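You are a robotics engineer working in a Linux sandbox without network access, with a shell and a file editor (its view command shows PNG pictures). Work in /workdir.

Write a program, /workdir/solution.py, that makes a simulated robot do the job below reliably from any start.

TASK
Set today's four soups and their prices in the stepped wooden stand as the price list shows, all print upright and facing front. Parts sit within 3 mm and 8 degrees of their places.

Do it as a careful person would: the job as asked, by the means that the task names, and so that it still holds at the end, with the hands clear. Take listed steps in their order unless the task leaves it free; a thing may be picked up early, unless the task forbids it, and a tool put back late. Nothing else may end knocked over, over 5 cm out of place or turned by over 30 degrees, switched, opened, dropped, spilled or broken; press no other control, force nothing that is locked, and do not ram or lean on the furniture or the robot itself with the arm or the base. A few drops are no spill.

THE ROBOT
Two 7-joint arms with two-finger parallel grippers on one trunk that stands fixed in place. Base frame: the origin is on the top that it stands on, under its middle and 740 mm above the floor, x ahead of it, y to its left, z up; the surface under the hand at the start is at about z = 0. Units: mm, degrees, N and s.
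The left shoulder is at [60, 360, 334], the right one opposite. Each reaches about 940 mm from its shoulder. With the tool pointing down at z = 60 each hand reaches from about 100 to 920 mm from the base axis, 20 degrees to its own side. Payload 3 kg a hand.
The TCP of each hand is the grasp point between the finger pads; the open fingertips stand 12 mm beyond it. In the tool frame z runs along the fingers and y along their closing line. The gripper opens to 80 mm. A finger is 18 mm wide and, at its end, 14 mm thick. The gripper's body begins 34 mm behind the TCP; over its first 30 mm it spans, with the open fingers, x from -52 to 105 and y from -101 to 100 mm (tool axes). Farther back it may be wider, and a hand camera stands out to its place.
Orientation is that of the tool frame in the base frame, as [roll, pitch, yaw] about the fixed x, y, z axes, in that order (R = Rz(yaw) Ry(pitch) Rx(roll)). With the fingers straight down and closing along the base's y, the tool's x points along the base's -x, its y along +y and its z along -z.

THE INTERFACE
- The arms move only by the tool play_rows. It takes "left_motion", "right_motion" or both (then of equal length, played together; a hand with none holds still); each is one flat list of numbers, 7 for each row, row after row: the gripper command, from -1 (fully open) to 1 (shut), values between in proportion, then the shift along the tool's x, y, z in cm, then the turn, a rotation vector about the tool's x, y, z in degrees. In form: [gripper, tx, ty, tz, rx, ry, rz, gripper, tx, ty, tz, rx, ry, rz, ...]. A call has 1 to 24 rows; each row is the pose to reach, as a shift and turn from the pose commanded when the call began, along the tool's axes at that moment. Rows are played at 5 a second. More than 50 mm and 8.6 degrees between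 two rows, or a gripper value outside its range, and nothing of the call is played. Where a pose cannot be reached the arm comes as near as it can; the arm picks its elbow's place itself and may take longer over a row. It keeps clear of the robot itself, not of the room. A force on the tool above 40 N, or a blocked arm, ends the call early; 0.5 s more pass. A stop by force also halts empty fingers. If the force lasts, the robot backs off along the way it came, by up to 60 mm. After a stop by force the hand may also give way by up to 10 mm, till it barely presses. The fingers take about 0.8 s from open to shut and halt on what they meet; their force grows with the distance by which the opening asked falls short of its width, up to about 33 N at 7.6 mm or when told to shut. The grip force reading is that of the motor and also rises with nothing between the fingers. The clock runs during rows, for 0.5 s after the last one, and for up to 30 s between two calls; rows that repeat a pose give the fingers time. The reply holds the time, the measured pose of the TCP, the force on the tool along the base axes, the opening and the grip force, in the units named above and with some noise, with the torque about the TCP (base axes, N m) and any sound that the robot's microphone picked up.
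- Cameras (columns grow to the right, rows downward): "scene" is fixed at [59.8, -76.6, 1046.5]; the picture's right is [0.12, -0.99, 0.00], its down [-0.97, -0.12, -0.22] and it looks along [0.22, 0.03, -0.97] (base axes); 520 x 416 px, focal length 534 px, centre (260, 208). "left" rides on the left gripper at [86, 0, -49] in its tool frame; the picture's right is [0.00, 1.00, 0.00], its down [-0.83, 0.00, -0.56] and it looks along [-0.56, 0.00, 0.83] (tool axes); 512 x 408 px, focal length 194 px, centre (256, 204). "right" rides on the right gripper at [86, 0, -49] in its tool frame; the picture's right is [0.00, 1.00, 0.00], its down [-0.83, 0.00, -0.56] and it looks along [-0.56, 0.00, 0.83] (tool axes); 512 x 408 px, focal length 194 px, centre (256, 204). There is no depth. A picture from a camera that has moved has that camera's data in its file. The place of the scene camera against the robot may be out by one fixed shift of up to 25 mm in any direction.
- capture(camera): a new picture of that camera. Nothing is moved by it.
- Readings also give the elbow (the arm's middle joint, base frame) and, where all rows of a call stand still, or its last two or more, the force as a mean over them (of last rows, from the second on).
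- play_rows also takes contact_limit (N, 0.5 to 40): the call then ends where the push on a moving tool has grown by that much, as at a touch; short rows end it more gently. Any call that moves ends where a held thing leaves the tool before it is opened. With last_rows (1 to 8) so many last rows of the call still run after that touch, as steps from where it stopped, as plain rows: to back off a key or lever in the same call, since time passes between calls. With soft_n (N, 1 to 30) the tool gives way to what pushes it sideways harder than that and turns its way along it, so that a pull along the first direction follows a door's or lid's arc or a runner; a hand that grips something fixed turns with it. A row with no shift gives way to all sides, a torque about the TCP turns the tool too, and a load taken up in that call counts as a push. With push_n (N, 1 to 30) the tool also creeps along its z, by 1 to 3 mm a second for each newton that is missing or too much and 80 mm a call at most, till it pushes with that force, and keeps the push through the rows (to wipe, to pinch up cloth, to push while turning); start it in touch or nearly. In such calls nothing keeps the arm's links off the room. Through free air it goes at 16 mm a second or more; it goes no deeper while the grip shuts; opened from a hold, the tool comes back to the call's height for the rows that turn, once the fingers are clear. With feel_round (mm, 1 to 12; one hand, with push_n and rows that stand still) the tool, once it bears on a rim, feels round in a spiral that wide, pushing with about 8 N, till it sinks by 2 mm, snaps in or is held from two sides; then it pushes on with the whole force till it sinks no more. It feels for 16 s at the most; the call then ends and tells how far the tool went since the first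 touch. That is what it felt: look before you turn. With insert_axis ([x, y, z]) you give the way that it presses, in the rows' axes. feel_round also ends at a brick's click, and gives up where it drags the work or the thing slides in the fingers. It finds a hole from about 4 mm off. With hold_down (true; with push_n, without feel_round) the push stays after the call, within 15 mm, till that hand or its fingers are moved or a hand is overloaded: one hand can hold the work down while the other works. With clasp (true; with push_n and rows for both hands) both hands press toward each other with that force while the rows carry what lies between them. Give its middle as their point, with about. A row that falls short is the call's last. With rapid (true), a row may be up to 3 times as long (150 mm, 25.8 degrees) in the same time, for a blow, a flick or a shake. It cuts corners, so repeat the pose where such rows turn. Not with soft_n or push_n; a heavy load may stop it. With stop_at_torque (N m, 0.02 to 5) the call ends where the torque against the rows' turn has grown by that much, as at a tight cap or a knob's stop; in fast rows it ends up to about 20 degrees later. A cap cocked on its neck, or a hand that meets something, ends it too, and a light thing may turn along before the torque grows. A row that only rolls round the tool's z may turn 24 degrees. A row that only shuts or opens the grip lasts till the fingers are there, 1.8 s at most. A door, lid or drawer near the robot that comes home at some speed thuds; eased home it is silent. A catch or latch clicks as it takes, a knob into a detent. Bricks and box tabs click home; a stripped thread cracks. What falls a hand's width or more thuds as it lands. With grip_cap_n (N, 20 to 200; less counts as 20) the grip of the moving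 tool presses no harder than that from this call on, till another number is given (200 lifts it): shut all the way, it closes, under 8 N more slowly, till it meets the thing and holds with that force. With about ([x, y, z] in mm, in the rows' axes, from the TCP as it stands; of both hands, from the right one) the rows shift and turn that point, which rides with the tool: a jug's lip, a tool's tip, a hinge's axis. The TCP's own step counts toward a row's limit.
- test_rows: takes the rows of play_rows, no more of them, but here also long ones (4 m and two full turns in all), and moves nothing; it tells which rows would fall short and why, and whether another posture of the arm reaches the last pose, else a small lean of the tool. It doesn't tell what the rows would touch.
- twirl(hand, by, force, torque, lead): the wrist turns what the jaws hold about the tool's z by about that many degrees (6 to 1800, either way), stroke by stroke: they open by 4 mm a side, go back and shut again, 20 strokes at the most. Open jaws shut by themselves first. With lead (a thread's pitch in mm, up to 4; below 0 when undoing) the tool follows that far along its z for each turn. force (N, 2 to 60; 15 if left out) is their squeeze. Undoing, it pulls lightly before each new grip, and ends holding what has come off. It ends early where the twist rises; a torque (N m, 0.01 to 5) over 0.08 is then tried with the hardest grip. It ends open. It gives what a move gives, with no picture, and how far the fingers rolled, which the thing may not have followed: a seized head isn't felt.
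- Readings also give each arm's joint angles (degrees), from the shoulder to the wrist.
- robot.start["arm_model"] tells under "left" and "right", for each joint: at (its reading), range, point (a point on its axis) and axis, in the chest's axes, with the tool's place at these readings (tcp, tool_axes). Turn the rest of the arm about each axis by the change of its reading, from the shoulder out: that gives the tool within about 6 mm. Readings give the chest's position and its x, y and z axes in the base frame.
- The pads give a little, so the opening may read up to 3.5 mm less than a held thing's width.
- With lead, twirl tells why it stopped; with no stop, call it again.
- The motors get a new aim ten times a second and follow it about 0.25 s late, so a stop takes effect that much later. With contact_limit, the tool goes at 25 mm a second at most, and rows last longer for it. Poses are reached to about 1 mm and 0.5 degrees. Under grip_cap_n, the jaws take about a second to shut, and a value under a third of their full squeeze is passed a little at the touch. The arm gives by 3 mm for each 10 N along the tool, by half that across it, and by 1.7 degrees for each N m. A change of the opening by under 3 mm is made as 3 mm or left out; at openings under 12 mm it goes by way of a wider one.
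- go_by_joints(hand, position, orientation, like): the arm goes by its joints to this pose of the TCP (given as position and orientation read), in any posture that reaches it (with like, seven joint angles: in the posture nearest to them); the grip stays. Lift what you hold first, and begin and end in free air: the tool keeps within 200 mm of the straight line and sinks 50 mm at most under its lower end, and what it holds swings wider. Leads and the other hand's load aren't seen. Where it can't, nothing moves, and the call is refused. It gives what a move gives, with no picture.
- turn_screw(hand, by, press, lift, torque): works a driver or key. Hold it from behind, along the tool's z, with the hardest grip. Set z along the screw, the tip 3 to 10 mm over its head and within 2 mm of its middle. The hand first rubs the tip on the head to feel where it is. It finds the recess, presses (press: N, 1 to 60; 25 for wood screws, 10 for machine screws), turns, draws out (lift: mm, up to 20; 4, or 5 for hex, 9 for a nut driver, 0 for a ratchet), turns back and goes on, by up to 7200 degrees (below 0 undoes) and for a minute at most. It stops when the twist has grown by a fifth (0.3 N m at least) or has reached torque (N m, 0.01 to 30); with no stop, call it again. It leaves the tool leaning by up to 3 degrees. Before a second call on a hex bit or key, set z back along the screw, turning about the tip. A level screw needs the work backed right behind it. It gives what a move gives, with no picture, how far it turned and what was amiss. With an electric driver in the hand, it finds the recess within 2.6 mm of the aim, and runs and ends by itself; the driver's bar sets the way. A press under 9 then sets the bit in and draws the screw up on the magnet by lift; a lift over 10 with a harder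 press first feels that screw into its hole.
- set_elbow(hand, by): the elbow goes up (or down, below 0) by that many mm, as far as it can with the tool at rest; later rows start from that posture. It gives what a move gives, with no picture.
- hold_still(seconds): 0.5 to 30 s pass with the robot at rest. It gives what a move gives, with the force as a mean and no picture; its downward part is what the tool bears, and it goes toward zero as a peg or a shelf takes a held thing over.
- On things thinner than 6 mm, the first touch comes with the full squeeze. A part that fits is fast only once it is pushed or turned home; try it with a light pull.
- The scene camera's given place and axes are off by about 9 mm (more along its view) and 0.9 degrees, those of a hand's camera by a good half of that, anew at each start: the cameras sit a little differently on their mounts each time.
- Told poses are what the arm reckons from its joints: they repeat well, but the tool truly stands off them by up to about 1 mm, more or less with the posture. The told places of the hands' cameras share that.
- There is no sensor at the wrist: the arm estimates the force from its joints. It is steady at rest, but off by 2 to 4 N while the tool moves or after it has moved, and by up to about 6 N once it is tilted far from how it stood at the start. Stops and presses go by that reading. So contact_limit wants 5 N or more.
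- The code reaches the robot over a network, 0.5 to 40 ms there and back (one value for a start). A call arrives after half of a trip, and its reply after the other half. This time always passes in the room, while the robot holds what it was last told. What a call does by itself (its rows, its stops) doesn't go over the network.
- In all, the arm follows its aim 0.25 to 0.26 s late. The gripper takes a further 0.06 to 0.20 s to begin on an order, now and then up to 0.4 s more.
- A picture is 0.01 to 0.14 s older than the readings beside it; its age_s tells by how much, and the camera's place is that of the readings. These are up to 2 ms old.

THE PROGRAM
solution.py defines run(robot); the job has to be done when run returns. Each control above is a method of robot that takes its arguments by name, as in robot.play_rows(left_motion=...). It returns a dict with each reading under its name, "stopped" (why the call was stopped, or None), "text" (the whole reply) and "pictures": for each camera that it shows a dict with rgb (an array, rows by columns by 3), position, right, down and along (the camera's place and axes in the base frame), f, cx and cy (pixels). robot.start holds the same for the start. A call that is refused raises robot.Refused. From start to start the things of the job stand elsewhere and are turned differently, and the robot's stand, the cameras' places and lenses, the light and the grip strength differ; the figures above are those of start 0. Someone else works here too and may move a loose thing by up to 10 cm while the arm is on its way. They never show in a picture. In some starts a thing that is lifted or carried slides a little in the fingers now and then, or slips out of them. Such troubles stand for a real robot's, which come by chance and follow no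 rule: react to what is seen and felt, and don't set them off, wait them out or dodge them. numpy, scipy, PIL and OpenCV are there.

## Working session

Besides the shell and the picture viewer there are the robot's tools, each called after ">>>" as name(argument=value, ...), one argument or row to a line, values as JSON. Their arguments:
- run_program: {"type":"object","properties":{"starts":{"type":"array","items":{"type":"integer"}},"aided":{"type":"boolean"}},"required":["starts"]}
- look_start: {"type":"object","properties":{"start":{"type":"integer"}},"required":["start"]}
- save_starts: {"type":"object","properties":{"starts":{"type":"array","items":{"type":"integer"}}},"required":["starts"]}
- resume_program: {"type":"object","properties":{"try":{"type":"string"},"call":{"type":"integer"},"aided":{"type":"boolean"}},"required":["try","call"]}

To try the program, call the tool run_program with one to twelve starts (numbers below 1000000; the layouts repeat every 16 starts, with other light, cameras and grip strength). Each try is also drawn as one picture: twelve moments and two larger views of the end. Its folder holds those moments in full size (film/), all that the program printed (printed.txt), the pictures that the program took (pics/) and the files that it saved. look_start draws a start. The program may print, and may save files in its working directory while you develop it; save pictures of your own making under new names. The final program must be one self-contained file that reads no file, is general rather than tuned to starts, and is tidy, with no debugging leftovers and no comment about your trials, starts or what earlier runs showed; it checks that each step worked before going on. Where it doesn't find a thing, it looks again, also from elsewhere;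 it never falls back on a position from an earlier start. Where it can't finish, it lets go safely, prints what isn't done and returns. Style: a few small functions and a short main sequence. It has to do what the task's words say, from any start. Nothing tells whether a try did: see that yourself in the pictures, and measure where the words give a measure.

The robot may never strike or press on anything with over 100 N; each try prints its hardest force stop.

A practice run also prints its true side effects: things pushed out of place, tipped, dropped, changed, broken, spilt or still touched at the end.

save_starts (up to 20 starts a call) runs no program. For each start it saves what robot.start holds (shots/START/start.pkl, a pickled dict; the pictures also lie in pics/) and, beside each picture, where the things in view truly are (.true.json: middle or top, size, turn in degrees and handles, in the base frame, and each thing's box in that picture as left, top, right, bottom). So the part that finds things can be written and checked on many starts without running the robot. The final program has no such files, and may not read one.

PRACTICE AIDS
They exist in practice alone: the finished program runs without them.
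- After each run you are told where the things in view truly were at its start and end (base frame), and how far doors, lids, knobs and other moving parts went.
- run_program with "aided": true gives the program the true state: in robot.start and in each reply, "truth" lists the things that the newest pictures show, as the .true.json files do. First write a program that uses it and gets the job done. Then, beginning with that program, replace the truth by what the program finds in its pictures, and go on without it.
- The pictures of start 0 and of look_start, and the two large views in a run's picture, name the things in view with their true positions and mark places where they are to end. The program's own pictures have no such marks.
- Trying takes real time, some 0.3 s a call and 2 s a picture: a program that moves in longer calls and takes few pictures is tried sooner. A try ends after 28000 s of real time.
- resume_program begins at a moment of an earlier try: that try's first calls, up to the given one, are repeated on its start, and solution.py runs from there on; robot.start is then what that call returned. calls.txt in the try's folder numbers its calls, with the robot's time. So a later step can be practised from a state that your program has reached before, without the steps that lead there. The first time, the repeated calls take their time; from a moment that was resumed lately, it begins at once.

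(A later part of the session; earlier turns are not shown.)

```bash
cd /workdir; cat src/a_geo.py src/b_arm.py src/c_see.py
```

```text
"""Sets the day's soups and prices in the stepped stand as the price list shows.

Lengths are in mm, angles in degrees, poses are 4 x 4 matrices in the base frame.
The frame of a part has x along its print, -y out of its front and z out of its top.
"""
import contextlib
import copy
import functools
import itertools
from types import SimpleNamespace

import cv2
import numpy as np
from scipy import ndimage
from scipy.optimize import linear_sum_assignment
from scipy.spatial.transform import Rotation


class Trouble(Exception):
    """A step did not work out."""


class NoWay(Trouble):
    """An arm cannot get somewhere; nothing was touched."""


# ------------------------------------------------------------------ geometry

def turn(axis, degrees):
    """Poses turned about the coordinate axis 0, 1 or 2."""
    a = np.radians(np.asarray(degrees, float))
    i, j = (axis + 1) % 3, (axis + 2) % 3
    t = np.tile(np.eye(4), a.shape + (1, 1))
    t[..., i, i] = t[..., j, j] = np.cos(a)
    t[..., j, i], t[..., i, j] = np.sin(a), -np.sin(a)
    return t


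def shift(x=0.0, y=0.0, z=0.0):
    t = np.eye(4)
    t[:3, 3] = x, y, z
    return t


def pose(position, axes):
    t = shift(*position)
    t[:3, :3] = axes
    return t


def twist(v):
    """The pose for a shift v[:3] and a rotation vector v[3:]."""
    return pose(v[:3], Rotation.from_rotvec(v[3:], degrees=True).as_matrix())


def between(a, b):
    """The shift and rotation vector that lead from pose a to pose b, in the axes of a."""
    t = inverse(a) @ b
    return np.r_[t[:3, 3], Rotation.from_matrix(t[:3, :3]).as_rotvec(degrees=True)]


def apply(t, points):
    return np.asarray(points, float) @ t[..., :3, :3].swapaxes(-1, -2) + (t[:3, 3] if t.ndim == 2 else t[..., None, :3, 3])


def unit(v):
    return v / np.maximum(norm(v, axis=-1, keepdims=True), 1e-9)


def box(x, y, z, frame=np.eye(4)):
    """A box, as its middle's pose and its half sizes, from its three ranges in a frame."""
    ranges = np.array([x, y, z], float)
    return frame @ shift(*ranges.mean(1)), np.ptp(ranges, axis=1) / 2


def stack(boxes):
    return np.array([b[0] for b in boxes]), np.array([b[1] for b in boxes])


def point_gaps(points, poses, halves):
    """Signed distances from points (..., n, 3) to boxes (..., m): shape (..., n, m)."""
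    offset = points[..., None, :, :] - poses[..., :, None, :3, 3]
    out = np.abs(offset @ poses[..., :3, :3]) - halves[:, None]
    return (norm(np.maximum(out, 0), axis=-1) + np.minimum(out.max(-1), 0)).swapaxes(-1, -2)


def box_gaps(poses, halves, obstacles, far=30.0):
    """For each set of moving boxes (n, k) the least gap of each box to the obstacles, up to far."""
    where, size = obstacles
    gaps = np.full(poses.shape[:2], far)
    rough = point_gaps(poses[..., :3, 3], where, size) - norm(halves, axis=1)[:, None]
    n, k, m = np.nonzero(rough < far)
    a, b = poses[n, k, :3, :3].swapaxes(1, 2), where[m, :3, :3].swapaxes(1, 2)
    crossed = np.cross(a[:, :, None], b[:, None]).reshape(-1, 9, 3)
    crossed = np.where(norm(crossed, axis=2, keepdims=True) > 1e-3, unit(crossed), a[:, :1])
    axes = np.concatenate([a, b, crossed], 1)
    apart = np.abs(axes @ (poses[n, k, :3, 3] - where[m, :3, 3])[..., None])
    apart -= np.abs(axes @ a.swapaxes(1, 2)) @ halves[k, :, None] + np.abs(axes @ b.swapaxes(1, 2)) @ size[m, :, None]
    np.minimum.at(gaps, (n, k), apart.max(1)[:, 0])
    return gaps


inverse, norm = np.linalg.inv, np.linalg.norm


# ------------------------------------------------------------------ the robot's body

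JOINT_AXES = 2, 1, 2, 1, 2, 1, 2
UPPER_ARM, FOREARM, WRIST = np.array([82.5, 0, 316]), np.array([-82.5, 0, 384]), np.array([-88.0, 0, 207])
LINK_BALLS = np.array([  # joint, middle, radius
    (0, 0, -62, 0, 64), (0, 0, 62, 0, 64), (2, 0, 0, 100, 64), (2, 0, 0, 170, 62), (2, 0, 0, 235, 62),
    (2, 45, 35, 285, 60), (3, 0, 52, 0, 60), (3, 0, -52, 0, 60), (3, -50, -30, 40, 60), (3, -82, 0, 100, 60),
    (3, -82, 0, 160, 60), (4, 0, 35, -170, 52), (4, 0, 72, -120, 40), (4, 0, 80, -65, 42), (4, 0, 70, 0, 56),
    (4, 0, 5, 0, 56), (5, -88, 0, -30, 52), (5, -88, 0, 20, 52), (6, 0, 0, 65, 50)], float)
UPPER_BALLS, FORE_BALLS, WRIST_BALLS = slice(0, 5), slice(9, 14), slice(14, None)
FOOT_BALLS = np.array([(0, 0, -325, 77), (0, 0, -270, 73), (0, 0, -205, 66), (0, 0, -140, 62), (0, 0, -75, 68)], float)
MAST_BALLS = np.array([(-0.205 * (z - 100), 0, z, 24) for z in range(120, 850, 30)]
                      + [(-130, 0, z, 110) for z in (940, 1040)], float)
MAST_BOXES = [box((-115, 74), (-30, 30), (80, 114)), box((-38, 38), (-38, 38), (0, 90))] \
    + [box((-51, 51), (-28, 28), (0, 52), turn(2, a)) for a in (0, 60, 120)]
UNTWISTED = np.array([180, 180, 90, 180, 85, 180, 360])  # go_by_joints may find no way out of postures beyond this
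TIP = 12.0
FINGERS, HAND_BOXES = 4, 10  # how many boxes stand for the fingers, and for the whole hand


@functools.cache
def hand_boxes(opening):
    """The gripper and its camera in the tool frame."""
    inner = opening / 2
    tips = [box((-9, 9), (s * inner, s * (inner + 14)), (-12, TIP)) for s in (-1, 1)]
    roots = [box((-11, 11), (s * (inner + 4), s * (inner + 27)), (-36, -12)) for s in (-1, 1)]
    return tips + roots + [box((-22, 22), (-102, 102), (-60, -34)), box((-31, 31), (-102, 102), (-125, -55)),
                           box((-54, -25), (-24, 24), (-90, -45)), box((25, 70), (-10, 10), (-104, -68)),
                           box((64, 110), (-17, 17), (-90, -44)), box((-60, 60), (-90, 90), (-165, -115))]


def told_tool(reading, name):
    axes = Rotation.from_euler("xyz", reading[name + "_orientation"], degrees=True).as_matrix()
    return pose(reading[name + "_position"], axes)


def told_camera(shot):
    axes = np.array([shot["right"], shot["down"], shot["along"]], float).T
    return pose(shot["position"], Rotation.from_matrix(axes).as_matrix())


class Arm:
    """Kinematics of one arm, and the state of its hand."""

    def __init__(self, name, start):
        model = start["arm_model"][name]
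        mirror = np.sign(model["axis"][0][2])
        self.name = name
        self.shoulder = np.add(model["point"][0], start["chest position"])
        self.signs = np.array([mirror, 1] * 3 + [mirror])
        self.low, self.high = np.clip(np.transpose(model["range"]), -UNTWISTED, UNTWISTED)
        self.rest = np.array([0, -38, 0, 62, 0, 100, 0.0])
        self.foot_balls = FOOT_BALLS + np.r_[self.shoulder, 0]
        foot = shift(*self.shoulder[:2])
        self.foot_boxes = [box((-160, 20), (-104, 104), (0, 20), foot), box((-150, 5), (-82, 82), (0, 115), foot)]
        shot = start["pictures"][name]
        self.mount = inverse(told_tool(start, name)) @ told_camera(shot)
        self.focal, self.mount_error, self.red_gain = shot["f"], np.eye(4), None
        self.opening, self.command, self.load = 80.0, -1.0, None
        self.lookouts, self.lookout_tools = self.downward_postures()

    def hand(self):
        """The boxes around the hand and what it holds, in the tool frame."""
        return hand_boxes(self.opening) + ([(self.load.in_hand, self.load.part.half)] if self.load else [])

    def frames(self, q):
        """The poses after each joint and of the tool, for postures (n, 7): shape (n, 8, 4, 4)."""
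        steps = self.shoulder, (0, 0, 0), (0, 0, 0), UPPER_ARM, FOREARM, (0, 0, 0), (WRIST[0], 0, 0)
        out = [np.eye(4)]
        for step, axis, angle in zip(steps, JOINT_AXES, (np.atleast_2d(q) * self.signs).T):
            out.append(out[-1] @ shift(*step) @ turn(axis, angle))
        return np.stack(out[1:] + [out[-1] @ shift(z=WRIST[2])], 1)

    def tool(self, q):
        return self.frames(q)[0, -1]

    def balls(self, frames):
        links = frames[:, LINK_BALLS[:, 0].astype(int)]
        return (links[..., :3, :3] @ LINK_BALLS[:, 1:4, None])[..., 0] + links[..., :3, 3]

    def slack(self, q):
        return np.minimum(q - self.low, self.high - q)

    def postures(self, tool, step=4.0):
        """All postures that give this tool pose, sampled along the last joint."""
        q7 = np.repeat(np.arange(self.low[6], self.high[6], step) * self.signs[6], 2)
        r6 = (tool @ turn(2, -q7))[:, :3, :3]
        wrist = tool[:3, 3] - r6 @ WRIST - self.shoulder
        a, b = norm(UPPER_ARM), norm(FOREARM)
        bend = np.arctan2(*UPPER_ARM[::2]) - np.arctan2(*FOREARM[::2])
        with np.errstate(invalid="ignore"):
            q4 = np.degrees(bend + np.arccos(((wrist ** 2).sum(1) - a * a - b * b) / (2 * a * b)))
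            in4, in6 = turn(1, -q4)[:, :3, :3] @ UPPER_ARM + FOREARM, (wrist[:, None] @ r6)[:, 0]
            q5 = np.degrees(np.arcsin(-in6[:, 1] / in4[:, 0]))
            q5[1::2] = 180 - q5[1::2]
            q6 = np.degrees(np.arctan2(in4[:, 0] * np.cos(np.radians(q5)), in4[:, 2]) - np.arctan2(in6[:, 0], in6[:, 2]))
            r3 = r6 @ (turn(1, -q6) @ turn(2, -q5) @ turn(1, -q4))[:, :3, :3]
            q1, q2, q3 = np.degrees([np.arctan2(r3[:, 1, 2], r3[:, 0, 2]), np.arccos(r3[:, 2, 2]),
                                     np.arctan2(r3[:, 2, 1], -r3[:, 2, 0])])
            q = np.r_[np.c_[q1, q2, q3, q4, q5, q6, q7], np.c_[q1 + 180, -q2, q3 + 180, q4, q5, q6, q7]] * self.signs
            q = (q - self.low) % 360 + self.low
            return q[self.slack(q).min(1) > 0]

    def follow(self, q, *tools):
        """The postures through which straight moves of the tool lead, or None where they can't."""
        path, goals = [np.array(q, float)], []
        for begin, end in zip((self.tool(q),) + tools, tools):
            way = between(begin, end)
            goals += [begin @ twist(way * part) for part in np.linspace(0, 1, 2 + int(max(norm(way[:3]) / 30, norm(way[3:]) / 8)))[1:]]
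        for goal in goals:
            for _ in range(3):
                frames = self.frames(q)[0]
                axes = frames[np.arange(7), :3, JOINT_AXES] * self.signs[:, None]
                jacobian = np.c_[np.radians(np.cross(axes, frames[7, :3, 3] - frames[:7, :3, 3])), axes].T
                error = (between(frames[7], goal).reshape(2, 3) @ frames[7, :3, :3].T).ravel()
                q = q + jacobian.T @ np.linalg.solve(jacobian @ jacobian.T + 1e-3 * np.eye(6), error)
            if self.slack(q).min() < 1 or np.abs(error).max() > 0.5 or np.abs(q - path[-1]).max() > 30:
                return None
            path.append(q)

    def strain(self, q):
        """How awkward postures are."""
        near_end = (np.maximum(18 - self.slack(q), 0) ** 2).sum(-1) / 4
        return near_end + np.abs(q) @ [0.15, 0.15, 0.25, 0, 0.35, 0, 0] + 2 * np.maximum(60 - q[..., 3], 0)

    def downward_postures(self):
        """Many postures with the hand over the table, to choose viewpoints from, and their tool poses."""
        random = np.random.default_rng(0)
        q = random.uniform([-75, -55, -35, 35, -45, -45, -195], [140, 75, 35, 168, 45, 45, 105], (260000, 7))
        q[:, 5] += 180 - q[:, 1] - q[:, 3]
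        q = q[self.slack(q).min(1) > 5]
        tools = np.concatenate([self.frames(some)[:, -1] for some in np.array_split(q, 20)])
        x, y, z = tools[:, :3, 3].T
        keep = (x > -80) & (x < 640) & (np.abs(y) < 680) & (z > 85) & (z < 520) & (random.uniform(size=len(q)) < (200 / z) ** 2)
        return q[keep], tools[keep]

    def give_up_lookouts_near(self, q):
        keep = norm(self.lookout_tools[:, :3, 3] - self.tool(q)[:3, 3], axis=1) > 50
        self.lookouts, self.lookout_tools = self.lookouts[keep], self.lookout_tools[keep]


# ------------------------------------------------------------------ seeing

TABLE_GREEN = 0.085  # the table's greenness once the colour cast is taken out
CELL, CHART_CORNER, CHART_SIZE = 2.0, np.array([-100.0, -800]), (450, 800)
CELLS = np.stack(np.meshgrid(*map(np.arange, CHART_SIZE)), -1) * CELL + CHART_CORNER


def greenness(red, green):
    return (green - red) / (green + red + 30)


def red_gain(red, green):
    """The factor on red that takes the colour cast out of a picture that mostly shows the table."""
    hue = greenness(red, green)
    table = np.abs(hue - np.percentile(hue[(hue > 0.04) & (hue < 0.16)], 70)) < 0.02
    red, green = np.median(red[table]), np.median(green[table])
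    return float((green - TABLE_GREEN * (green + 30)) / (red * (1 + TABLE_GREEN)))


def blur(image, sigma):
    return cv2.GaussianBlur(np.asarray(image, np.float32), (0, 0), sigma)


class View:
    """A picture of a hand camera; balls are the parts of the robot that may stand in it."""

    def __init__(self, shot, arm, tool, balls):
        self.told, self.arm, self.tool, self.balls = told_camera(shot), arm, tool, balls
        self.hand = [(tool @ where, half + 2) for where, half in hand_boxes(arm.opening)[:FINGERS + 2]]
        self.load = [(tool @ where, half + 3) for where, half in arm.hand()[HAND_BOXES:]]
        self.focal, self.centre = shot["f"], np.array([shot["cx"], shot["cy"]]) - 0.5
        self.size = np.array(shot["rgb"].shape[1::-1])
        red, green, blue = cv2.split(blur(shot["rgb"], 0.5))
        arm.red_gain = arm.red_gain or red_gain(red, green)
        self.green = greenness(red * arm.red_gain, green) / TABLE_GREEN
        self.grey = (red + green + blue) / 3
        self.grey /= self.grey.mean()
        plain = (np.abs(self.green - 1.1) < 0.4) & (self.grey > 0.42)
        self.shade = self.grey * (blur(plain, 9) + 1e-3) / (blur(self.grey * plain, 9) + 1e-3)
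        self.table = np.min([self.green, 1.5 * self.shade - 0.3, 2 - 15 * greenness(green, blue)], 0)
        self.table[self.doubtful() | (blur(self.green > 1.9, 2) > 0.03)] = 0

    @property
    def camera(self):
        return self.told @ self.arm.mount_error

    def project(self, points, camera=None):
        local = apply(inverse(self.camera if camera is None else camera), points)
        return self.centre + self.focal * local[..., :2] / np.maximum(local[..., 2:], 1e-3)

    def sample(self, image, pixels):
        return ndimage.map_coordinates(image, [pixels[..., 1], pixels[..., 0]], order=1)

    def sees(self, points, boxes=()):
        """Which points lie in the picture and are hidden neither by the robot nor by these boxes."""
        pixels = self.project(points)
        seen = ((pixels > 3) & (pixels < self.size - 4)).all(-1)
        seen[seen] = ~hidden(self.camera[:3, 3], points[seen], self.hand + list(boxes), self.balls)
        return seen

    def sharpness(self, corners, boxes):
        """How finely the picture shows these rectangles; 0 for those that are partly hidden."""
        sharp = sharpness(self.camera[None], self.focal, corners, self.size[1] / 2)[0]
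        return sharp * self.sees(probes(corners), boxes).all(1)

    def doubtful(self):
        """The pixels that may show the robot, or show the table too coarsely."""
        pixels, eye = np.stack(np.meshgrid(*[np.arange(2, size, 4) for size in self.size]), -1), self.camera[:3, 3]
        ends = apply(self.camera, 650 * np.dstack([(pixels - self.centre) / self.focal, np.ones(pixels.shape[:2])]))
        hand, body = (hidden(eye, ends.reshape(-1, 3), *screens).reshape(pixels.shape[:2])
                      for screens in ((self.hand + self.load,), (MAST_BOXES, self.balls)))
        mask = cv2.dilate(np.uint8(hand), np.ones((7, 7))) | body | (ends[..., 2] > 0) | (unit(ends - eye)[..., 2] > -0.4)
        return cv2.resize(mask, self.size.tolist(), interpolation=cv2.INTER_NEAREST) > 0

    def flattened(self, image, plane, corner, step, size):
        """An image as it appears on the x-y plane of a pose, in a grid from a corner on."""
        lens = np.array([[self.focal, 0, self.centre[0]], [0, self.focal, self.centre[1]], [0, 0, 1]])
        grid = np.array([[step, 0, corner[0]], [0, step, corner[1]], [0, 0, 0], [0, 0, 1]])
        return cv2.warpPerspective(image, lens @ (inverse(self.camera) @ plane)[:3] @ grid, size,
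                                   flags=cv2.INTER_LINEAR | cv2.WARP_INVERSE_MAP)

    def chart(self, image, height):
        return self.flattened(np.float32(image), shift(z=height), CHART_CORNER, CELL, CHART_SIZE)

    def patch(self, face, half):
        """The grey picture of a rectangle, at two pixels a millimetre."""
        return self.flattened(self.grey, face, 0.25 - np.array(half), 0.5, (int(4 * half[0]), int(4 * half[1])))


def hidden(eye, points, boxes, balls=()):
    """Which points are hidden from the eye by boxes or balls."""
    rays, (poses, halves) = points - eye, stack(boxes)
    begin, along = (eye - poses[:, None, :3, 3]) @ poses[:, :3, :3], rays @ poses[:, :3, :3] + 1e-9
    a, b = (-halves[:, None] - begin) / along, (halves[:, None] - begin) / along
    enter, leave = np.minimum(a, b).max(2), np.maximum(a, b).min(2)
    blocked = ((enter < leave) & (enter > 0) & (enter < 1 - 1.5 / norm(rays, axis=1))).any(0)
    if len(balls):
        ahead = unit(rays) @ (balls[:, :3] - eye).T
        aside = ((balls[:, :3] - eye) ** 2).sum(1) - ahead ** 2
        blocked |= ((aside < balls[:, 3] ** 2) & (ahead > 0) & (ahead < norm(rays, axis=1)[:, None])).any(1)
    return blocked


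def find_rectangles(chart, half, yaw_step, least):
    """Yields the level poses at which a rectangle is filled in a chart while its rim is not, best first."""
    reach = int((norm(half) + 8) / CELL)
    spots = (np.stack(np.meshgrid(*[np.arange(-reach, reach + 1)] * 2), -1) * CELL)
    scores, yaws = np.zeros(chart.shape, np.float32), np.zeros(chart.shape)
    for yaw in np.arange(0, 180, yaw_step):
        out = (np.abs(spots @ turn(2, yaw)[:2, :2]) - half).max(-1)
        inside, rim = out < -1, (out > 1.5) & (out < 8)
        score = cv2.filter2D(chart, -1, inside / inside.sum() - rim / rim.sum(), borderType=cv2.BORDER_CONSTANT)
        yaws[score > scores], scores = yaw, np.maximum(score, scores)
    while scores.max() > least:
        best = np.unravel_index(scores.argmax(), scores.shape)
        found = shift(*CELLS[best]) @ turn(2, yaws[best])
        yield found, scores[best]
        scores[covered([(found, np.array(half))], 7)] = 0


def covered(boxes, margin):
    """The cells of a chart under these boxes."""
    mask = np.zeros(CHART_SIZE[::-1], np.uint8)
    for where, half in boxes:
        half = np.r_[half + margin, 0][:3]
        corners = apply(where, half * list(itertools.product((-1, 1), repeat=3)))[:, :2]
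        cv2.fillConvexPoly(mask, cv2.convexHull(np.int32((corners - CHART_CORNER) / CELL + 0.5)), 1)
    return mask > 0


def outline(corners, spacing, inset=2.0):
    """Points along a line of corners, each with its direction: shape (n, 2, 3)."""
    corners, out = np.array(corners, float), []
    for a, b in zip(corners[:-1], corners[1:]):
        length = norm(b - a)
        out += [(a + unit(b - a) * s, unit(b - a)) for s in np.linspace(inset, length - inset, 1 + int(length / spacing))]
    return np.array(out)


def rectangle(x, y, z, spacing):
    """The outline of a level rectangle, anticlockwise seen from above."""
    return outline([(x[i], y[j], z) for i, j in ((0, 0), (1, 0), (1, 1), (0, 1), (0, 0))], spacing)


def find_edges(view, image, edges, reach, least):
    """Search across model edges for a rise of the image to their left; gives pixels, normals and which were found."""
    pixels = view.project(edges[:, 0])
    along = unit(view.project(edges[:, 0] + 0.5 * edges[:, 1]) - pixels)
    normals = np.c_[along[:, 1], -along[:, 0]]
    steps = np.arange(-reach - 1, reach + 1.01, 0.5)
    lines = pixels[:, None] + steps[:, None] * normals[:, None]
    profile = np.mean([view.sample(image, lines + s * along[:, None]) for s in (-1, 0, 1)], 0)
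    rise, steps = (profile[:, 2:] - profile[:, :-2]), steps[1:-1]
    peaks = (rise[:, 1:-1] >= rise[:, :-2]) & (rise[:, 1:-1] > rise[:, 2:]) & (rise[:, 1:-1] > least)
    best = 1 + (peaks * np.sqrt(np.abs(rise[:, 1:-1])) * np.exp(-(steps[1:-1] / reach) ** 2)).argmax(1)
    a, b, c = (rise[np.arange(len(best)), best + k] for k in (-1, 0, 1))
    offset = steps[best] + 0.25 * np.clip((a - c) / np.minimum(a - 2 * b + c, -1e-9), -1, 1)
    return pixels + offset[:, None] * normals, normals, peaks.any(1)


def fit(where, spread, views, model, reaches, arms=()):
    """Fit a pose, and the camera mounts of these arms, to the edges in the views.

    spread tells how far each of the pose's six freedoms may be off. model(view, pose) lists the visible edges
    as (image, edges in the thing's frame, least rise). Gives the pose and the share of edges that agree with it.
    """
    spread = np.r_[np.maximum(spread, 1e-4), np.tile([5, 5, 5, 0.6, 0.6, 0.6], len(arms))]
    x = np.r_[np.zeros(6), *[between(np.eye(4), arm.mount_error) for arm in arms]]

    def misses(x, matches):
        mounts = {arm: twist(x[6 * i + 6:6 * i + 12]) for i, arm in enumerate(arms)}
        placed = where @ twist(x[:6])
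        return np.concatenate([((view.project(apply(placed, points), view.told @ mounts.get(view.arm, view.arm.mount_error))
                                 - pixels) * normals).sum(1) for view, points, pixels, normals in matches])

    for reach in reaches:
        placed, matches, count = where @ twist(x[:6]), [], 0
        for view in views:
            zoom = np.clip(view.focal / apply(inverse(view.camera), placed[:3, 3])[2], 1, 2)
            for image, edges, least in model(view, placed):
                if len(edges):
                    moved = np.stack([apply(placed, edges[:, 0]), edges[:, 1] @ placed[:3, :3].T], 1)
                    pixels, normals, found = find_edges(view, image, moved, round(reach * zoom), least)
                    matches.append((view, edges[found, 0], pixels[found], normals[found] / zoom))
                    count += len(edges)
        if sum(len(match[1]) for match in matches) < 6:
            return placed, 0.0
        miss = misses(x, matches)
        slopes = np.array([(misses(x + 0.01 * e, matches) - miss) / 0.01 for e in np.eye(len(x))]).T
        step = np.zeros(len(x))
        for scale in np.geomspace(reach, max(reach / 5, 0.4), 6):
            weights = 1 / (1 + ((miss + slopes @ step) / scale) ** 2) ** 2
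            step = -np.linalg.solve(slopes.T * weights @ slopes + np.diag(spread ** -2),
                                    slopes.T * weights @ miss + x / spread ** 2)
        x += step
        for i, arm in enumerate(arms):
            arm.mount_error = twist(x[6 * i + 6:6 * i + 12])
    return where @ twist(x[:6]), (np.abs(miss + slopes @ step) < 1).sum() / count


def rectangles(frames, half):
    """The corners of rectangles in the x-y planes of these poses."""
    return apply(frames, np.array([(-1, -1, 0), (1, -1, 0), (1, 1, 0), (-1, 1, 0)]) * np.r_[half, 0])


def probes(corners):
    """Points spread over rectangles (m, 4, 3)."""
    return np.concatenate([corners, (corners + np.roll(corners, 1, 1)) / 2, corners.mean(1, keepdims=True)], 1)


def sharpness(cameras, focal, corners, lowest):
    """Pixels a millimetre, in their worst direction, on rectangles (m, 4, 3) for cameras (n, 4, 4).

    It is 0 for those that face away, leave the picture or reach below the row lowest, counted from its middle.
    """
    local = (corners.reshape(-1, 3) - cameras[:, None, :3, 3]) @ cameras[:, :3, :3]
    pixels = (focal * local[..., :2] / np.maximum(local[..., 2:], 1e-3)).reshape(len(cameras), -1, 4, 2)
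    inside = ((pixels > (-243, -191)) & (pixels < (243, lowest))).all((2, 3))
    u, v = [(pixels[:, :, a] + pixels[:, :, 2] - pixels[:, :, 0] - pixels[:, :, b])
            / (2 * norm(corners[:, a] - corners[:, 0], axis=1)[:, None]) for a, b in ((1, 3), (3, 1))]
    area = u[..., 1] * v[..., 0] - u[..., 0] * v[..., 1]
    total = (u ** 2 + v ** 2).sum(-1) / 2 + 1e-9
    return inside * np.maximum(area, 0) / np.sqrt(total + np.sqrt(np.maximum(total ** 2 - area ** 2, 0)))
```

```bash
cd /workdir; cat src/d_stand.py src/e_parts.py src/f_world.py
```

```text
# ------------------------------------------------------------------ the stand and the price list

BLOCK, BAR = np.array([12.0, 8, 18]), np.array([62.5, 8, 18])  # half sizes
STAND_HALF, POCKET_DEPTH = np.array([151.0, 100]), 9.0
STEP_FRONTS, STEP_TOPS = np.array([-100.0, -50, 0, 50]), np.array([22.0, 42, 62, 82])
POCKET_X, POCKET_Y = (-78.8, 25.0, 55.0, 97.9, 127.9), STEP_FRONTS + 17.1
POCKET_RIMS = [(63.5, 9.0, 0.0)] + [(12.7, 8.7, 1.2)] * 4  # half sizes, and the depth of the chamfer
STEP_EDGES = np.concatenate([rectangle((-151.5, 151.5), (y - 0.4, y + 50.4), z, 8) for y, z in zip(STEP_FRONTS, STEP_TOPS)])
POCKET_EDGES = np.concatenate([rectangle((x - a, x + a), (y + b, y - b), z - chamfer, 5)
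                               for y, z in zip(POCKET_Y, STEP_TOPS) for x, (a, b, chamfer) in zip(POCKET_X, POCKET_RIMS)])
LIST_LEAN = 60.0  # the list's frame lies in its plane, at the table, with y up the sheet
LINE_Y, FIELD_X = (55.6, 106.7, 157.8, 209.0), (-103.7, 32.7, 71.8, 128.6, 168.0)
LINE_EDGES = np.concatenate([rectangle((-198.5, 198.5), (y - 24, y + 24), 0, 12) for y in LINE_Y])
HEADING_EDGES = rectangle((-198.5, 198.5), (257, 300), 0, 12)


def stand_boxes(stand):
    return [box((-STAND_HALF[0], STAND_HALF[0]), (y, STAND_HALF[1]), (0, z), stand) for y, z in zip(STEP_FRONTS, STEP_TOPS)]


def stand_model(things=(), pockets=True):
    """The stand's edges for fit(): its outline against the table and the pockets' rims."""
    def model(view, stand):
        steps, eye = stand_boxes(stand), view.camera[:3, 3]
        screens = steps + list(things) + MAST_BOXES + view.load
        beside = apply(stand, STEP_EDGES[:, 0] + 3 * np.cross(STEP_EDGES[:, 1], [0, 0, 1]))
        behind = eye + (beside - eye) * eye[2] / (eye[2] - beside[:, 2:])
        free = view.sees(apply(stand, STEP_EDGES[:, 0]), screens) & ~hidden(eye, behind, steps)
        rims = view.sees(apply(shift(z=1.2) @ stand, POCKET_EDGES[:, 0]), screens) & pockets
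        return [(-view.green, STEP_EDGES[free], 0.25), (view.grey, POCKET_EDGES[rims], 0.03)]
    return model


def find_stand(views, bare):
    """The pose of the stand, from where the views show wood and never the bare table."""
    wood = sum(view.chart(view.green < -0.8, 20) for view in views)
    wood /= sum(view.chart(view.grey > 0, 20) for view in views) + 1e-3
    for rough, _ in find_rectangles(np.minimum(2 * wood, 1 - bare), STAND_HALF, 4, 0.3):
        fits = [fit(rough @ turn(2, flip), [20, 20, 0, 0, 0, 5], views, stand_model(pockets=False), [10, 7, 5, 3])[0]
                for flip in (0, 180)]
        return max((fit(where, [5, 5, 0, 0, 0, 2], views, stand_model(), [3, 2]) for where in fits), key=lambda f: f[1])[0]


def list_model(view, board):
    """The list's edges for fit(): those of its orange lines and of its green heading."""
    return [(image, edges[view.sees(apply(board, edges[:, 0]))], 0.3)
            for image, edges in ((-view.green, LINE_EDGES), (view.green, HEADING_EDGES))]


def find_list(views):
    """The rough pose of the price list, from the colours of its heading, its lines and its margins."""
    places = np.array([shift(x, y) for x in range(380, 640, 8) for y in range(-350, 350, 10)])
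    boards = (places[:, None] @ turn(2, np.arange(-110, -69, 4)) @ turn(0, LIST_LEAN)).reshape(-1, 4, 4)
    marks = [(2, 20, [(x, 278, 0) for x in (-190, -165, -140, 140, 165, 190)]),
             (-20, -0.8, [(x, y + 10, 0) for x in (-192, -14, 10, 100, 191) for y in LINE_Y]),
             (-0.7, 0.6, [(x, y, 0) for x in (-170, -100, -35, 72, 168) for y in LINE_Y[::3] + (20, 245)])]
    scores = sum(np.prod([view.sample(blur((view.green > low) & (view.green < high), 2), view.project(apply(boards, spots))).mean(1)
                          for low, high, spots in marks], 0) for view in views)
    return boards[scores.argmax()] if scores.max() > 0.03 else None


def read_list(view, board):
    """The print that belongs in each pocket, by step and place; an orange field stays empty."""
    wanted = {}
    for (step, y), (place, x) in itertools.product(enumerate(LINE_Y), enumerate(FIELD_X)):
        field, half = board @ shift(x, y), (13, 17.5) if place else (80, 17.5)
        if np.median(view.flattened(view.green, field, -np.array(half), half[1] / 4, (6, 9))) > -0.7:
            wanted[step, place] = glyph(ink(view.patch(field, half)))
    return wanted


def is_name(patch):
    return patch.shape[1] > 2 * patch.shape[0]


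def ink(patch):
    """How much each pixel stands out of its row: dark for a name, bright for a digit."""
    ground = cv2.morphologyEx(patch, cv2.MORPH_CLOSE if is_name(patch) else cv2.MORPH_OPEN, np.ones((1, 61)))
    return np.abs(patch - ground) / (ground if is_name(patch) else patch.max() + 0.15)


def extent(profile, gap):
    """The middle and the length of the longest stretch in which a profile is high, but for short gaps."""
    high = np.flatnonzero(profile >= 0.35 * np.percentile(profile, 95))
    run = max(np.split(high, np.flatnonzero(np.diff(high) > gap) + 1), key=len)
    return (run[0] + run[-1]) / 2, run[-1] - run[0] + 1


def glyph(inked):
    """Print cut out by its own middle and size, so that prints of any size can be compared."""
    inked = np.maximum(inked - np.percentile(inked, 8, axis=0), 0)
    inked = np.float32(np.minimum(inked / (np.percentile(inked, 98) + 1e-6), 1))
    gaps = (20, 1) if is_name(inked) else (1, 1)
    middle, lengths = np.transpose([extent(np.percentile(inked, 92, axis=axis), gaps[axis]) for axis in (0, 1)])
    size, steps = ((160, 24), lengths / (144, 19)) if is_name(inked) else ((24, 32), lengths[[1, 1]] / 26)
    cut = np.c_[np.diag(steps), middle - steps * (np.array(size) - 1) / 2]
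    return cv2.warpAffine(inked, cut, size, flags=cv2.INTER_LINEAR | cv2.WARP_INVERSE_MAP)


def likeness(a, b):
    """The correlation of two prints, once they are laid over each other and made equally sharp."""
    if a.shape != b.shape:
        return 0.0
    warp = np.eye(2, 3, dtype=np.float32)
    try:
        warp = cv2.findTransformECC(a, b, warp, cv2.MOTION_AFFINE, (cv2.TERM_CRITERIA_COUNT, 20, 0), None, 5)[1]
    except cv2.error:
        pass
    if np.abs(warp[:, :2] - np.eye(2)).max() < 0.27:
        b = cv2.warpAffine(b, warp, a.shape[::-1], flags=cv2.INTER_LINEAR | cv2.WARP_INVERSE_MAP)
    return max(np.corrcoef(blur(a, one).ravel(), blur(b, other).ravel())[0, 1]
               for one, other in ((0.5, 0.5), (1, 0.5), (1.5, 0.5), (0.5, 1), (0.5, 1.5)))


# ------------------------------------------------------------------ the bars and blocks

FRONT, BACK, TOP, BOTTOM = range(4)
FACE_TURNS = np.array([turn(0, 90), turn(2, 180) @ turn(0, 90), turn(0, 0), turn(0, 180),
                       turn(2, 90) @ turn(0, 90), turn(2, -90) @ turn(0, 90)])
TELLING, LEGIBLE = 0.45, 0.9  # pixels a millimetre that tell print from none, and one print from another
UPRIGHT, FLAT, ON_END = turn(0, 0), turn(0, -90), turn(1, 90)


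class Part:
    """A name bar or a number block."""

    def __init__(self, half, where):
        self.half, self.pose, self.bar = half, where, half[0] > 30
        self.sizes = np.abs(half @ FACE_TURNS[:, :3, :3]).round(3)
        self.faces = np.array([face @ shift(z=size[2]) for face, size in zip(FACE_TURNS, self.sizes)])
        self.edges = [outline(rectangles(face, size[:2])[[0, 1, 2, 3, 0]], 4) for face, size in zip(self.faces, self.sizes)]
        self.print, self.sharp = None, np.zeros(4)
        self.home, self.handled, self.reachable = where, False, False

    @property
    def box(self):
        return self.pose, self.half

    @property
    def upright(self):
        return bool(self.pose[2, 2] > 0.99)

    def label(self, face):
        """The pose and half sizes of the field on a face that may bear print."""
        blank = 3.5 if face in (FRONT, BACK) and self.sharp[BOTTOM] else 0
        return self.pose @ self.faces[face] @ shift(y=blank), self.sizes[face, :2] - (8 if self.bar else 2.5, 2 + blank)

    def model(self, screens):
        """The part's edges for fit(): its outline, and the rim of the face that the light falls on."""
        def model(view, where):
            eye, lit, found = apply(inverse(where), view.camera[:3, 3]), (FACE_TURNS[:, :3, 2] @ where[2, :3]).argmax(), []
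            for face, edges in enumerate(self.edges):
                if apply(inverse(self.faces[face]), eye)[2] > 0:
                    outward = np.cross(edges[:, 1], FACE_TURNS[face, :3, 2])
                    crease = ((eye - edges[:, 0]) * outward).sum(1) > 0
                    bright = (crease | self.bar) & (face == lit)
                    seen = view.sees(apply(where, edges[:, 0]), screens)
                    found += [(edges[seen & bright], edges[seen & ~bright & ~crease])]
            if not found:
                return []
            rim, outer = map(np.concatenate, zip(*found))
            return [(view.grey, rim, 0.03), (-np.abs(view.green), outer, 0.1) if self.bar else (-view.grey, outer, 0.06)]
        return model

    def has_its_colour(self, views, screens):
        """Whether these views show black where a block should be, or cream where a bar should be."""
        points, colours = apply(self.pose, np.array(list(itertools.product((-0.6, 0, 0.6), repeat=3))) * self.half), []
        for view in views:
            pixels = view.project(points[view.sees(points, screens)])
            colours += zip(view.sample(view.green, pixels), view.sample(view.shade, pixels))
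        (least_green, least_shade), (green, shade) = np.percentile(colours or [(1, 1)], [15, 50], axis=0)
        return least_green > -0.8 and green < 0.65 and (shade > 0.55 if self.bar else least_shade < 0.6)

    def settle(self, views, screens, reaches=(5, 3, 2)):
        """Fit the pose of a part that rests on the table; gives the share of its edges that agree."""
        level = np.abs(self.pose[2, :3])
        self.pose, share = fit(self.pose, np.r_[6 * (1 - level), 15 * level], views, self.model(screens), reaches)
        return share

    def is_there(self, views, screens):
        views, probe = clearest(views, self.pose[:3, 3], screens), copy.copy(self)
        return probe.settle(views, screens) > 0.5 and coincide(self, probe) and self.has_its_colour(views, screens)

    def refit(self, views, screens):
        """Fit the pose anew in the clearest views; until the part is read, it may also turn out to lie otherwise."""
        if self.settle(clearest(views, self.pose[:3, 3], screens), screens) < 0.85 and self.sharp[FRONT] < LEGIBLE:
            level = self.pose[:3, 0 if abs(self.pose[2, 0]) < 0.5 else 2]
            other, _ = best_part(shift(*self.pose[:2, 3]) @ turn(2, np.degrees(np.arctan2(level[1], level[0]))), self.half, views, screens)
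            if not coincide(self, other):
                self.pose, self.sharp, self.print = other.pose, other.sharp, None

    def study(self, views, screens):
        """Turn the part's frame so that its front and top are the printed faces, and keep the print of its front."""
        def best_look(face):
            sharp = [view.sharpness(rectangles(*self.label(face))[None], screens)[0] for view in views]
            return max(sharp), views[np.argmax(sharp)]

        for pair, flip in (((TOP, BOTTOM), turn(1, 180)), ((FRONT, BACK), turn(2, 180))):
            (sharp, view), face = max(((best_look(face), face) for face in pair), key=lambda look: look[0][0])
            if sharp > max(TELLING, self.sharp[pair[1]]):
                self.sharp[pair[1]] = sharp
                if (np.percentile(ink(view.patch(*self.label(face))), 93) > (0.14 if self.bar else 0.3)) != (face == pair[0]):
                    self.pose, self.sharp[FRONT] = self.pose @ flip, 0
        sharp, view = best_look(FRONT)
        if self.upright and self.sharp[BACK] and sharp > max(TELLING, self.sharp[FRONT]):
            self.sharp[FRONT], self.print = sharp, glyph(ink(view.patch(*self.label(FRONT))))

    def unread(self):
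        """The faces that still have to be looked at, each with how finely it was seen."""
        faces = ([FRONT] if self.sharp[BACK] else [FRONT, BACK]) * self.upright + ([] if self.sharp[BOTTOM] else [TOP, BOTTOM])
        return [(rectangles(*self.label(face)), self.sharp[face]) for face in faces if self.sharp[face] < LEGIBLE]


def resting(spot, half, attitude):
    """The pose of a part that rests in this attitude on a level spot."""
    return spot @ shift(z=np.abs(attitude[2, :3]) @ half) @ attitude


def clearest(views, point, screens, count=4):
    """The nearest views that show a point."""
    showing = [view for view in views if view.sees(point[None], screens)[0]]
    return sorted(showing, key=lambda view: norm(view.camera[:3, 3] - point))[:count]


def best_part(spot, half, views, screens):
    """The part on a spot that fits the views best, with the share of its edges that agree."""
    views, fits = clearest(views, spot[:3, 3] + [0, 0, 16], screens), []
    for attitude, yaw in itertools.product((UPRIGHT, FLAT, ON_END), (0, 45, 90, 135)):
        if half is BLOCK or yaw == 0:
            part = Part(half, resting(spot @ turn(2, yaw), half, attitude))
            fits.append((part, part.settle(views, screens)))
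    return max(fits, key=lambda pair: pair[1])


def bare_chart(views, heights):
    """How surely each cell is bare, because some view saw the table through it at one of these heights."""
    return np.clip(2 * np.max([view.chart(view.table, z) for view in views for z in heights], 0) - 0.8, 0, 1)


def find_parts(views, screens):
    """The parts that explain the small things on the table, other than these screens."""
    parts, disc = [], cv2.getStructuringElement(cv2.MORPH_ELLIPSE, (27, 27))
    for half, heights, footprint in ((BAR, (3, 18, 33), (63, 9)), (BAR, (3, 13), (63, 19)), (BAR, (3, 60, 110), (19, 9)),
                                     (BLOCK, (3, 18, 33), (13, 9)), (BLOCK, (3, 13), (17, 11))):
        small = cv2.morphologyEx(1 - bare_chart(views, heights), cv2.MORPH_TOPHAT, disc)
        small[covered([part.box for part in parts] + screens[len(MAST_BOXES):], 6)] = 0
        for spot, _ in find_rectangles(small, footprint, 4 if half is BAR else 15, 0.45):
            others = screens + [other.box for other in parts]
            part, share = best_part(spot, half, views, others)
            if share > 0.5 and box_gaps(part.pose[None, None], half[None], stack(others)) > -4 \
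                    and part.has_its_colour(clearest(views, part.pose[:3, 3], others), others):
                parts.append(part)
    return parts


# ------------------------------------------------------------------ what is known of the room

FAR = 1500.0
PROP_HEIGHT, STAND_HEIGHT = 52.0, STEP_TOPS[-1] - POCKET_DEPTH + 2 * BLOCK[2]


def slab(height):
    return box((-FAR, FAR), (-FAR, FAR), (-FAR, height))


def walls(far, right, left):
    """The table, the walls at its far and left edges, the neighbour's things to its right and the unseen room behind."""
    return [slab(0), box((far - 15, FAR), (-FAR, FAR), (0, FAR)), box((-FAR, FAR), (left - 15, FAR), (0, FAR)),
            box((-FAR, FAR), (-FAR, right - 90), (0, 330)), box((-FAR, -330), (-FAR, FAR), (0, FAR))]


def list_box(board):
    return box((-214, 214), (0, 314), (-170, 0), board)


class World:
    """The things found so far, and the pictures since anything was last found to have moved."""

    def __init__(self):
        self.stand = self.board = self.edges = None
        self.settled = False
        self.wanted, self.placed, self.parts, self.clutter, self.views, self.failures = {}, {}, [], [], [], []

    def pocket(self, place):
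        """The pose of a part that sits in a pocket."""
        step, column = place
        return self.stand @ shift(POCKET_X[column], POCKET_Y[step], STEP_TOPS[step] - POCKET_DEPTH + BLOCK[2])

    def contents(self, without=None):
        """The loose and the placed parts, as boxes."""
        return [part.box for part in self.parts if part is not without] \
            + [(self.pocket(place), part.half) for place, part in self.placed.items() if part is not without]

    def screens(self, without=None):
        """The boxes that can block a view."""
        return MAST_BOXES + self.contents(without) + (stand_boxes(self.stand) + [list_box(self.board)] if self.edges else [])

    def obstacles(self, without=None):
        return walls(*self.edges) + self.screens(without) + self.clutter

    def hazards(self):
        """What a quick move stays out of: also the space into which someone may have moved things."""
        if not self.edges:
            return walls(695, -560, 545) + MAST_BOXES + [slab(250), box((400, FAR), (-FAR, FAR), (0, 290))]
        near_stand = box(*np.outer(STAND_HALF + 100, (-1, 1)), (0, STAND_HEIGHT), self.stand)
        return walls(*self.edges) + MAST_BOXES + [slab(PROP_HEIGHT + 8), near_stand, list_box(self.board)] + self.contents()

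    def check_stand(self, view):
        """Make sure that the stand is still in its place, if this view shows enough of it."""
        spots = np.array([self.pocket(place) @ shift(z=POCKET_DEPTH - BLOCK[2]) for place in self.wanted])
        if (view.sharpness(rectangles(spots, BLOCK[:2]), MAST_BOXES + stand_boxes(self.stand)) > 0.4).sum() > 3 \
                and fit(self.stand, [3, 3, 0, 0, 0, 1], [view], stand_model(self.contents()), [3, 2])[1] < 0.45:
            raise Trouble("the stand has been moved")

    def measure_table(self):
        bare = cv2.morphologyEx(np.uint8(bare_chart(self.views, [0]) > 0.5), cv2.MORPH_OPEN, np.ones((9, 9)))
        pieces, _ = ndimage.label(bare)
        x, y = CELLS[(pieces > 0) & (np.bincount(pieces.ravel())[pieces] > 10000)].T
        self.edges = np.percentile(x, 99.9), *np.percentile(y, [0.05, 99.95])

    def unexplained(self, arms):
        """The cells of the table that are neither bare nor under something known."""
        far, right, left = self.edges
        cells = (bare_chart(self.views, (3, 13)) < 0.5) & ~covered(self.screens(), 6)
        for arm in arms:
            cells &= ~covered(arm.foot_boxes, 6) & (norm(CELLS - arm.shoulder[:2], axis=2) > FOOT_BALLS[0, 3] + 6)
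        cells &= covered([box((-50, far), (right, left), (0, 1))], -8)
        return cv2.morphologyEx(np.uint8(cells), cv2.MORPH_OPEN, np.ones((4, 4))) > 0


def tiles(cells, size):
    """For each square of a grid that holds some of these cells, the least and the greatest of them."""
    spots = CELLS[cells]
    _, tile = np.unique(spots // size, axis=0, return_inverse=True)
    return [(spots[tile == i].min(0) - 1, spots[tile == i].max(0) + 1) for i in np.unique(tile)]
```

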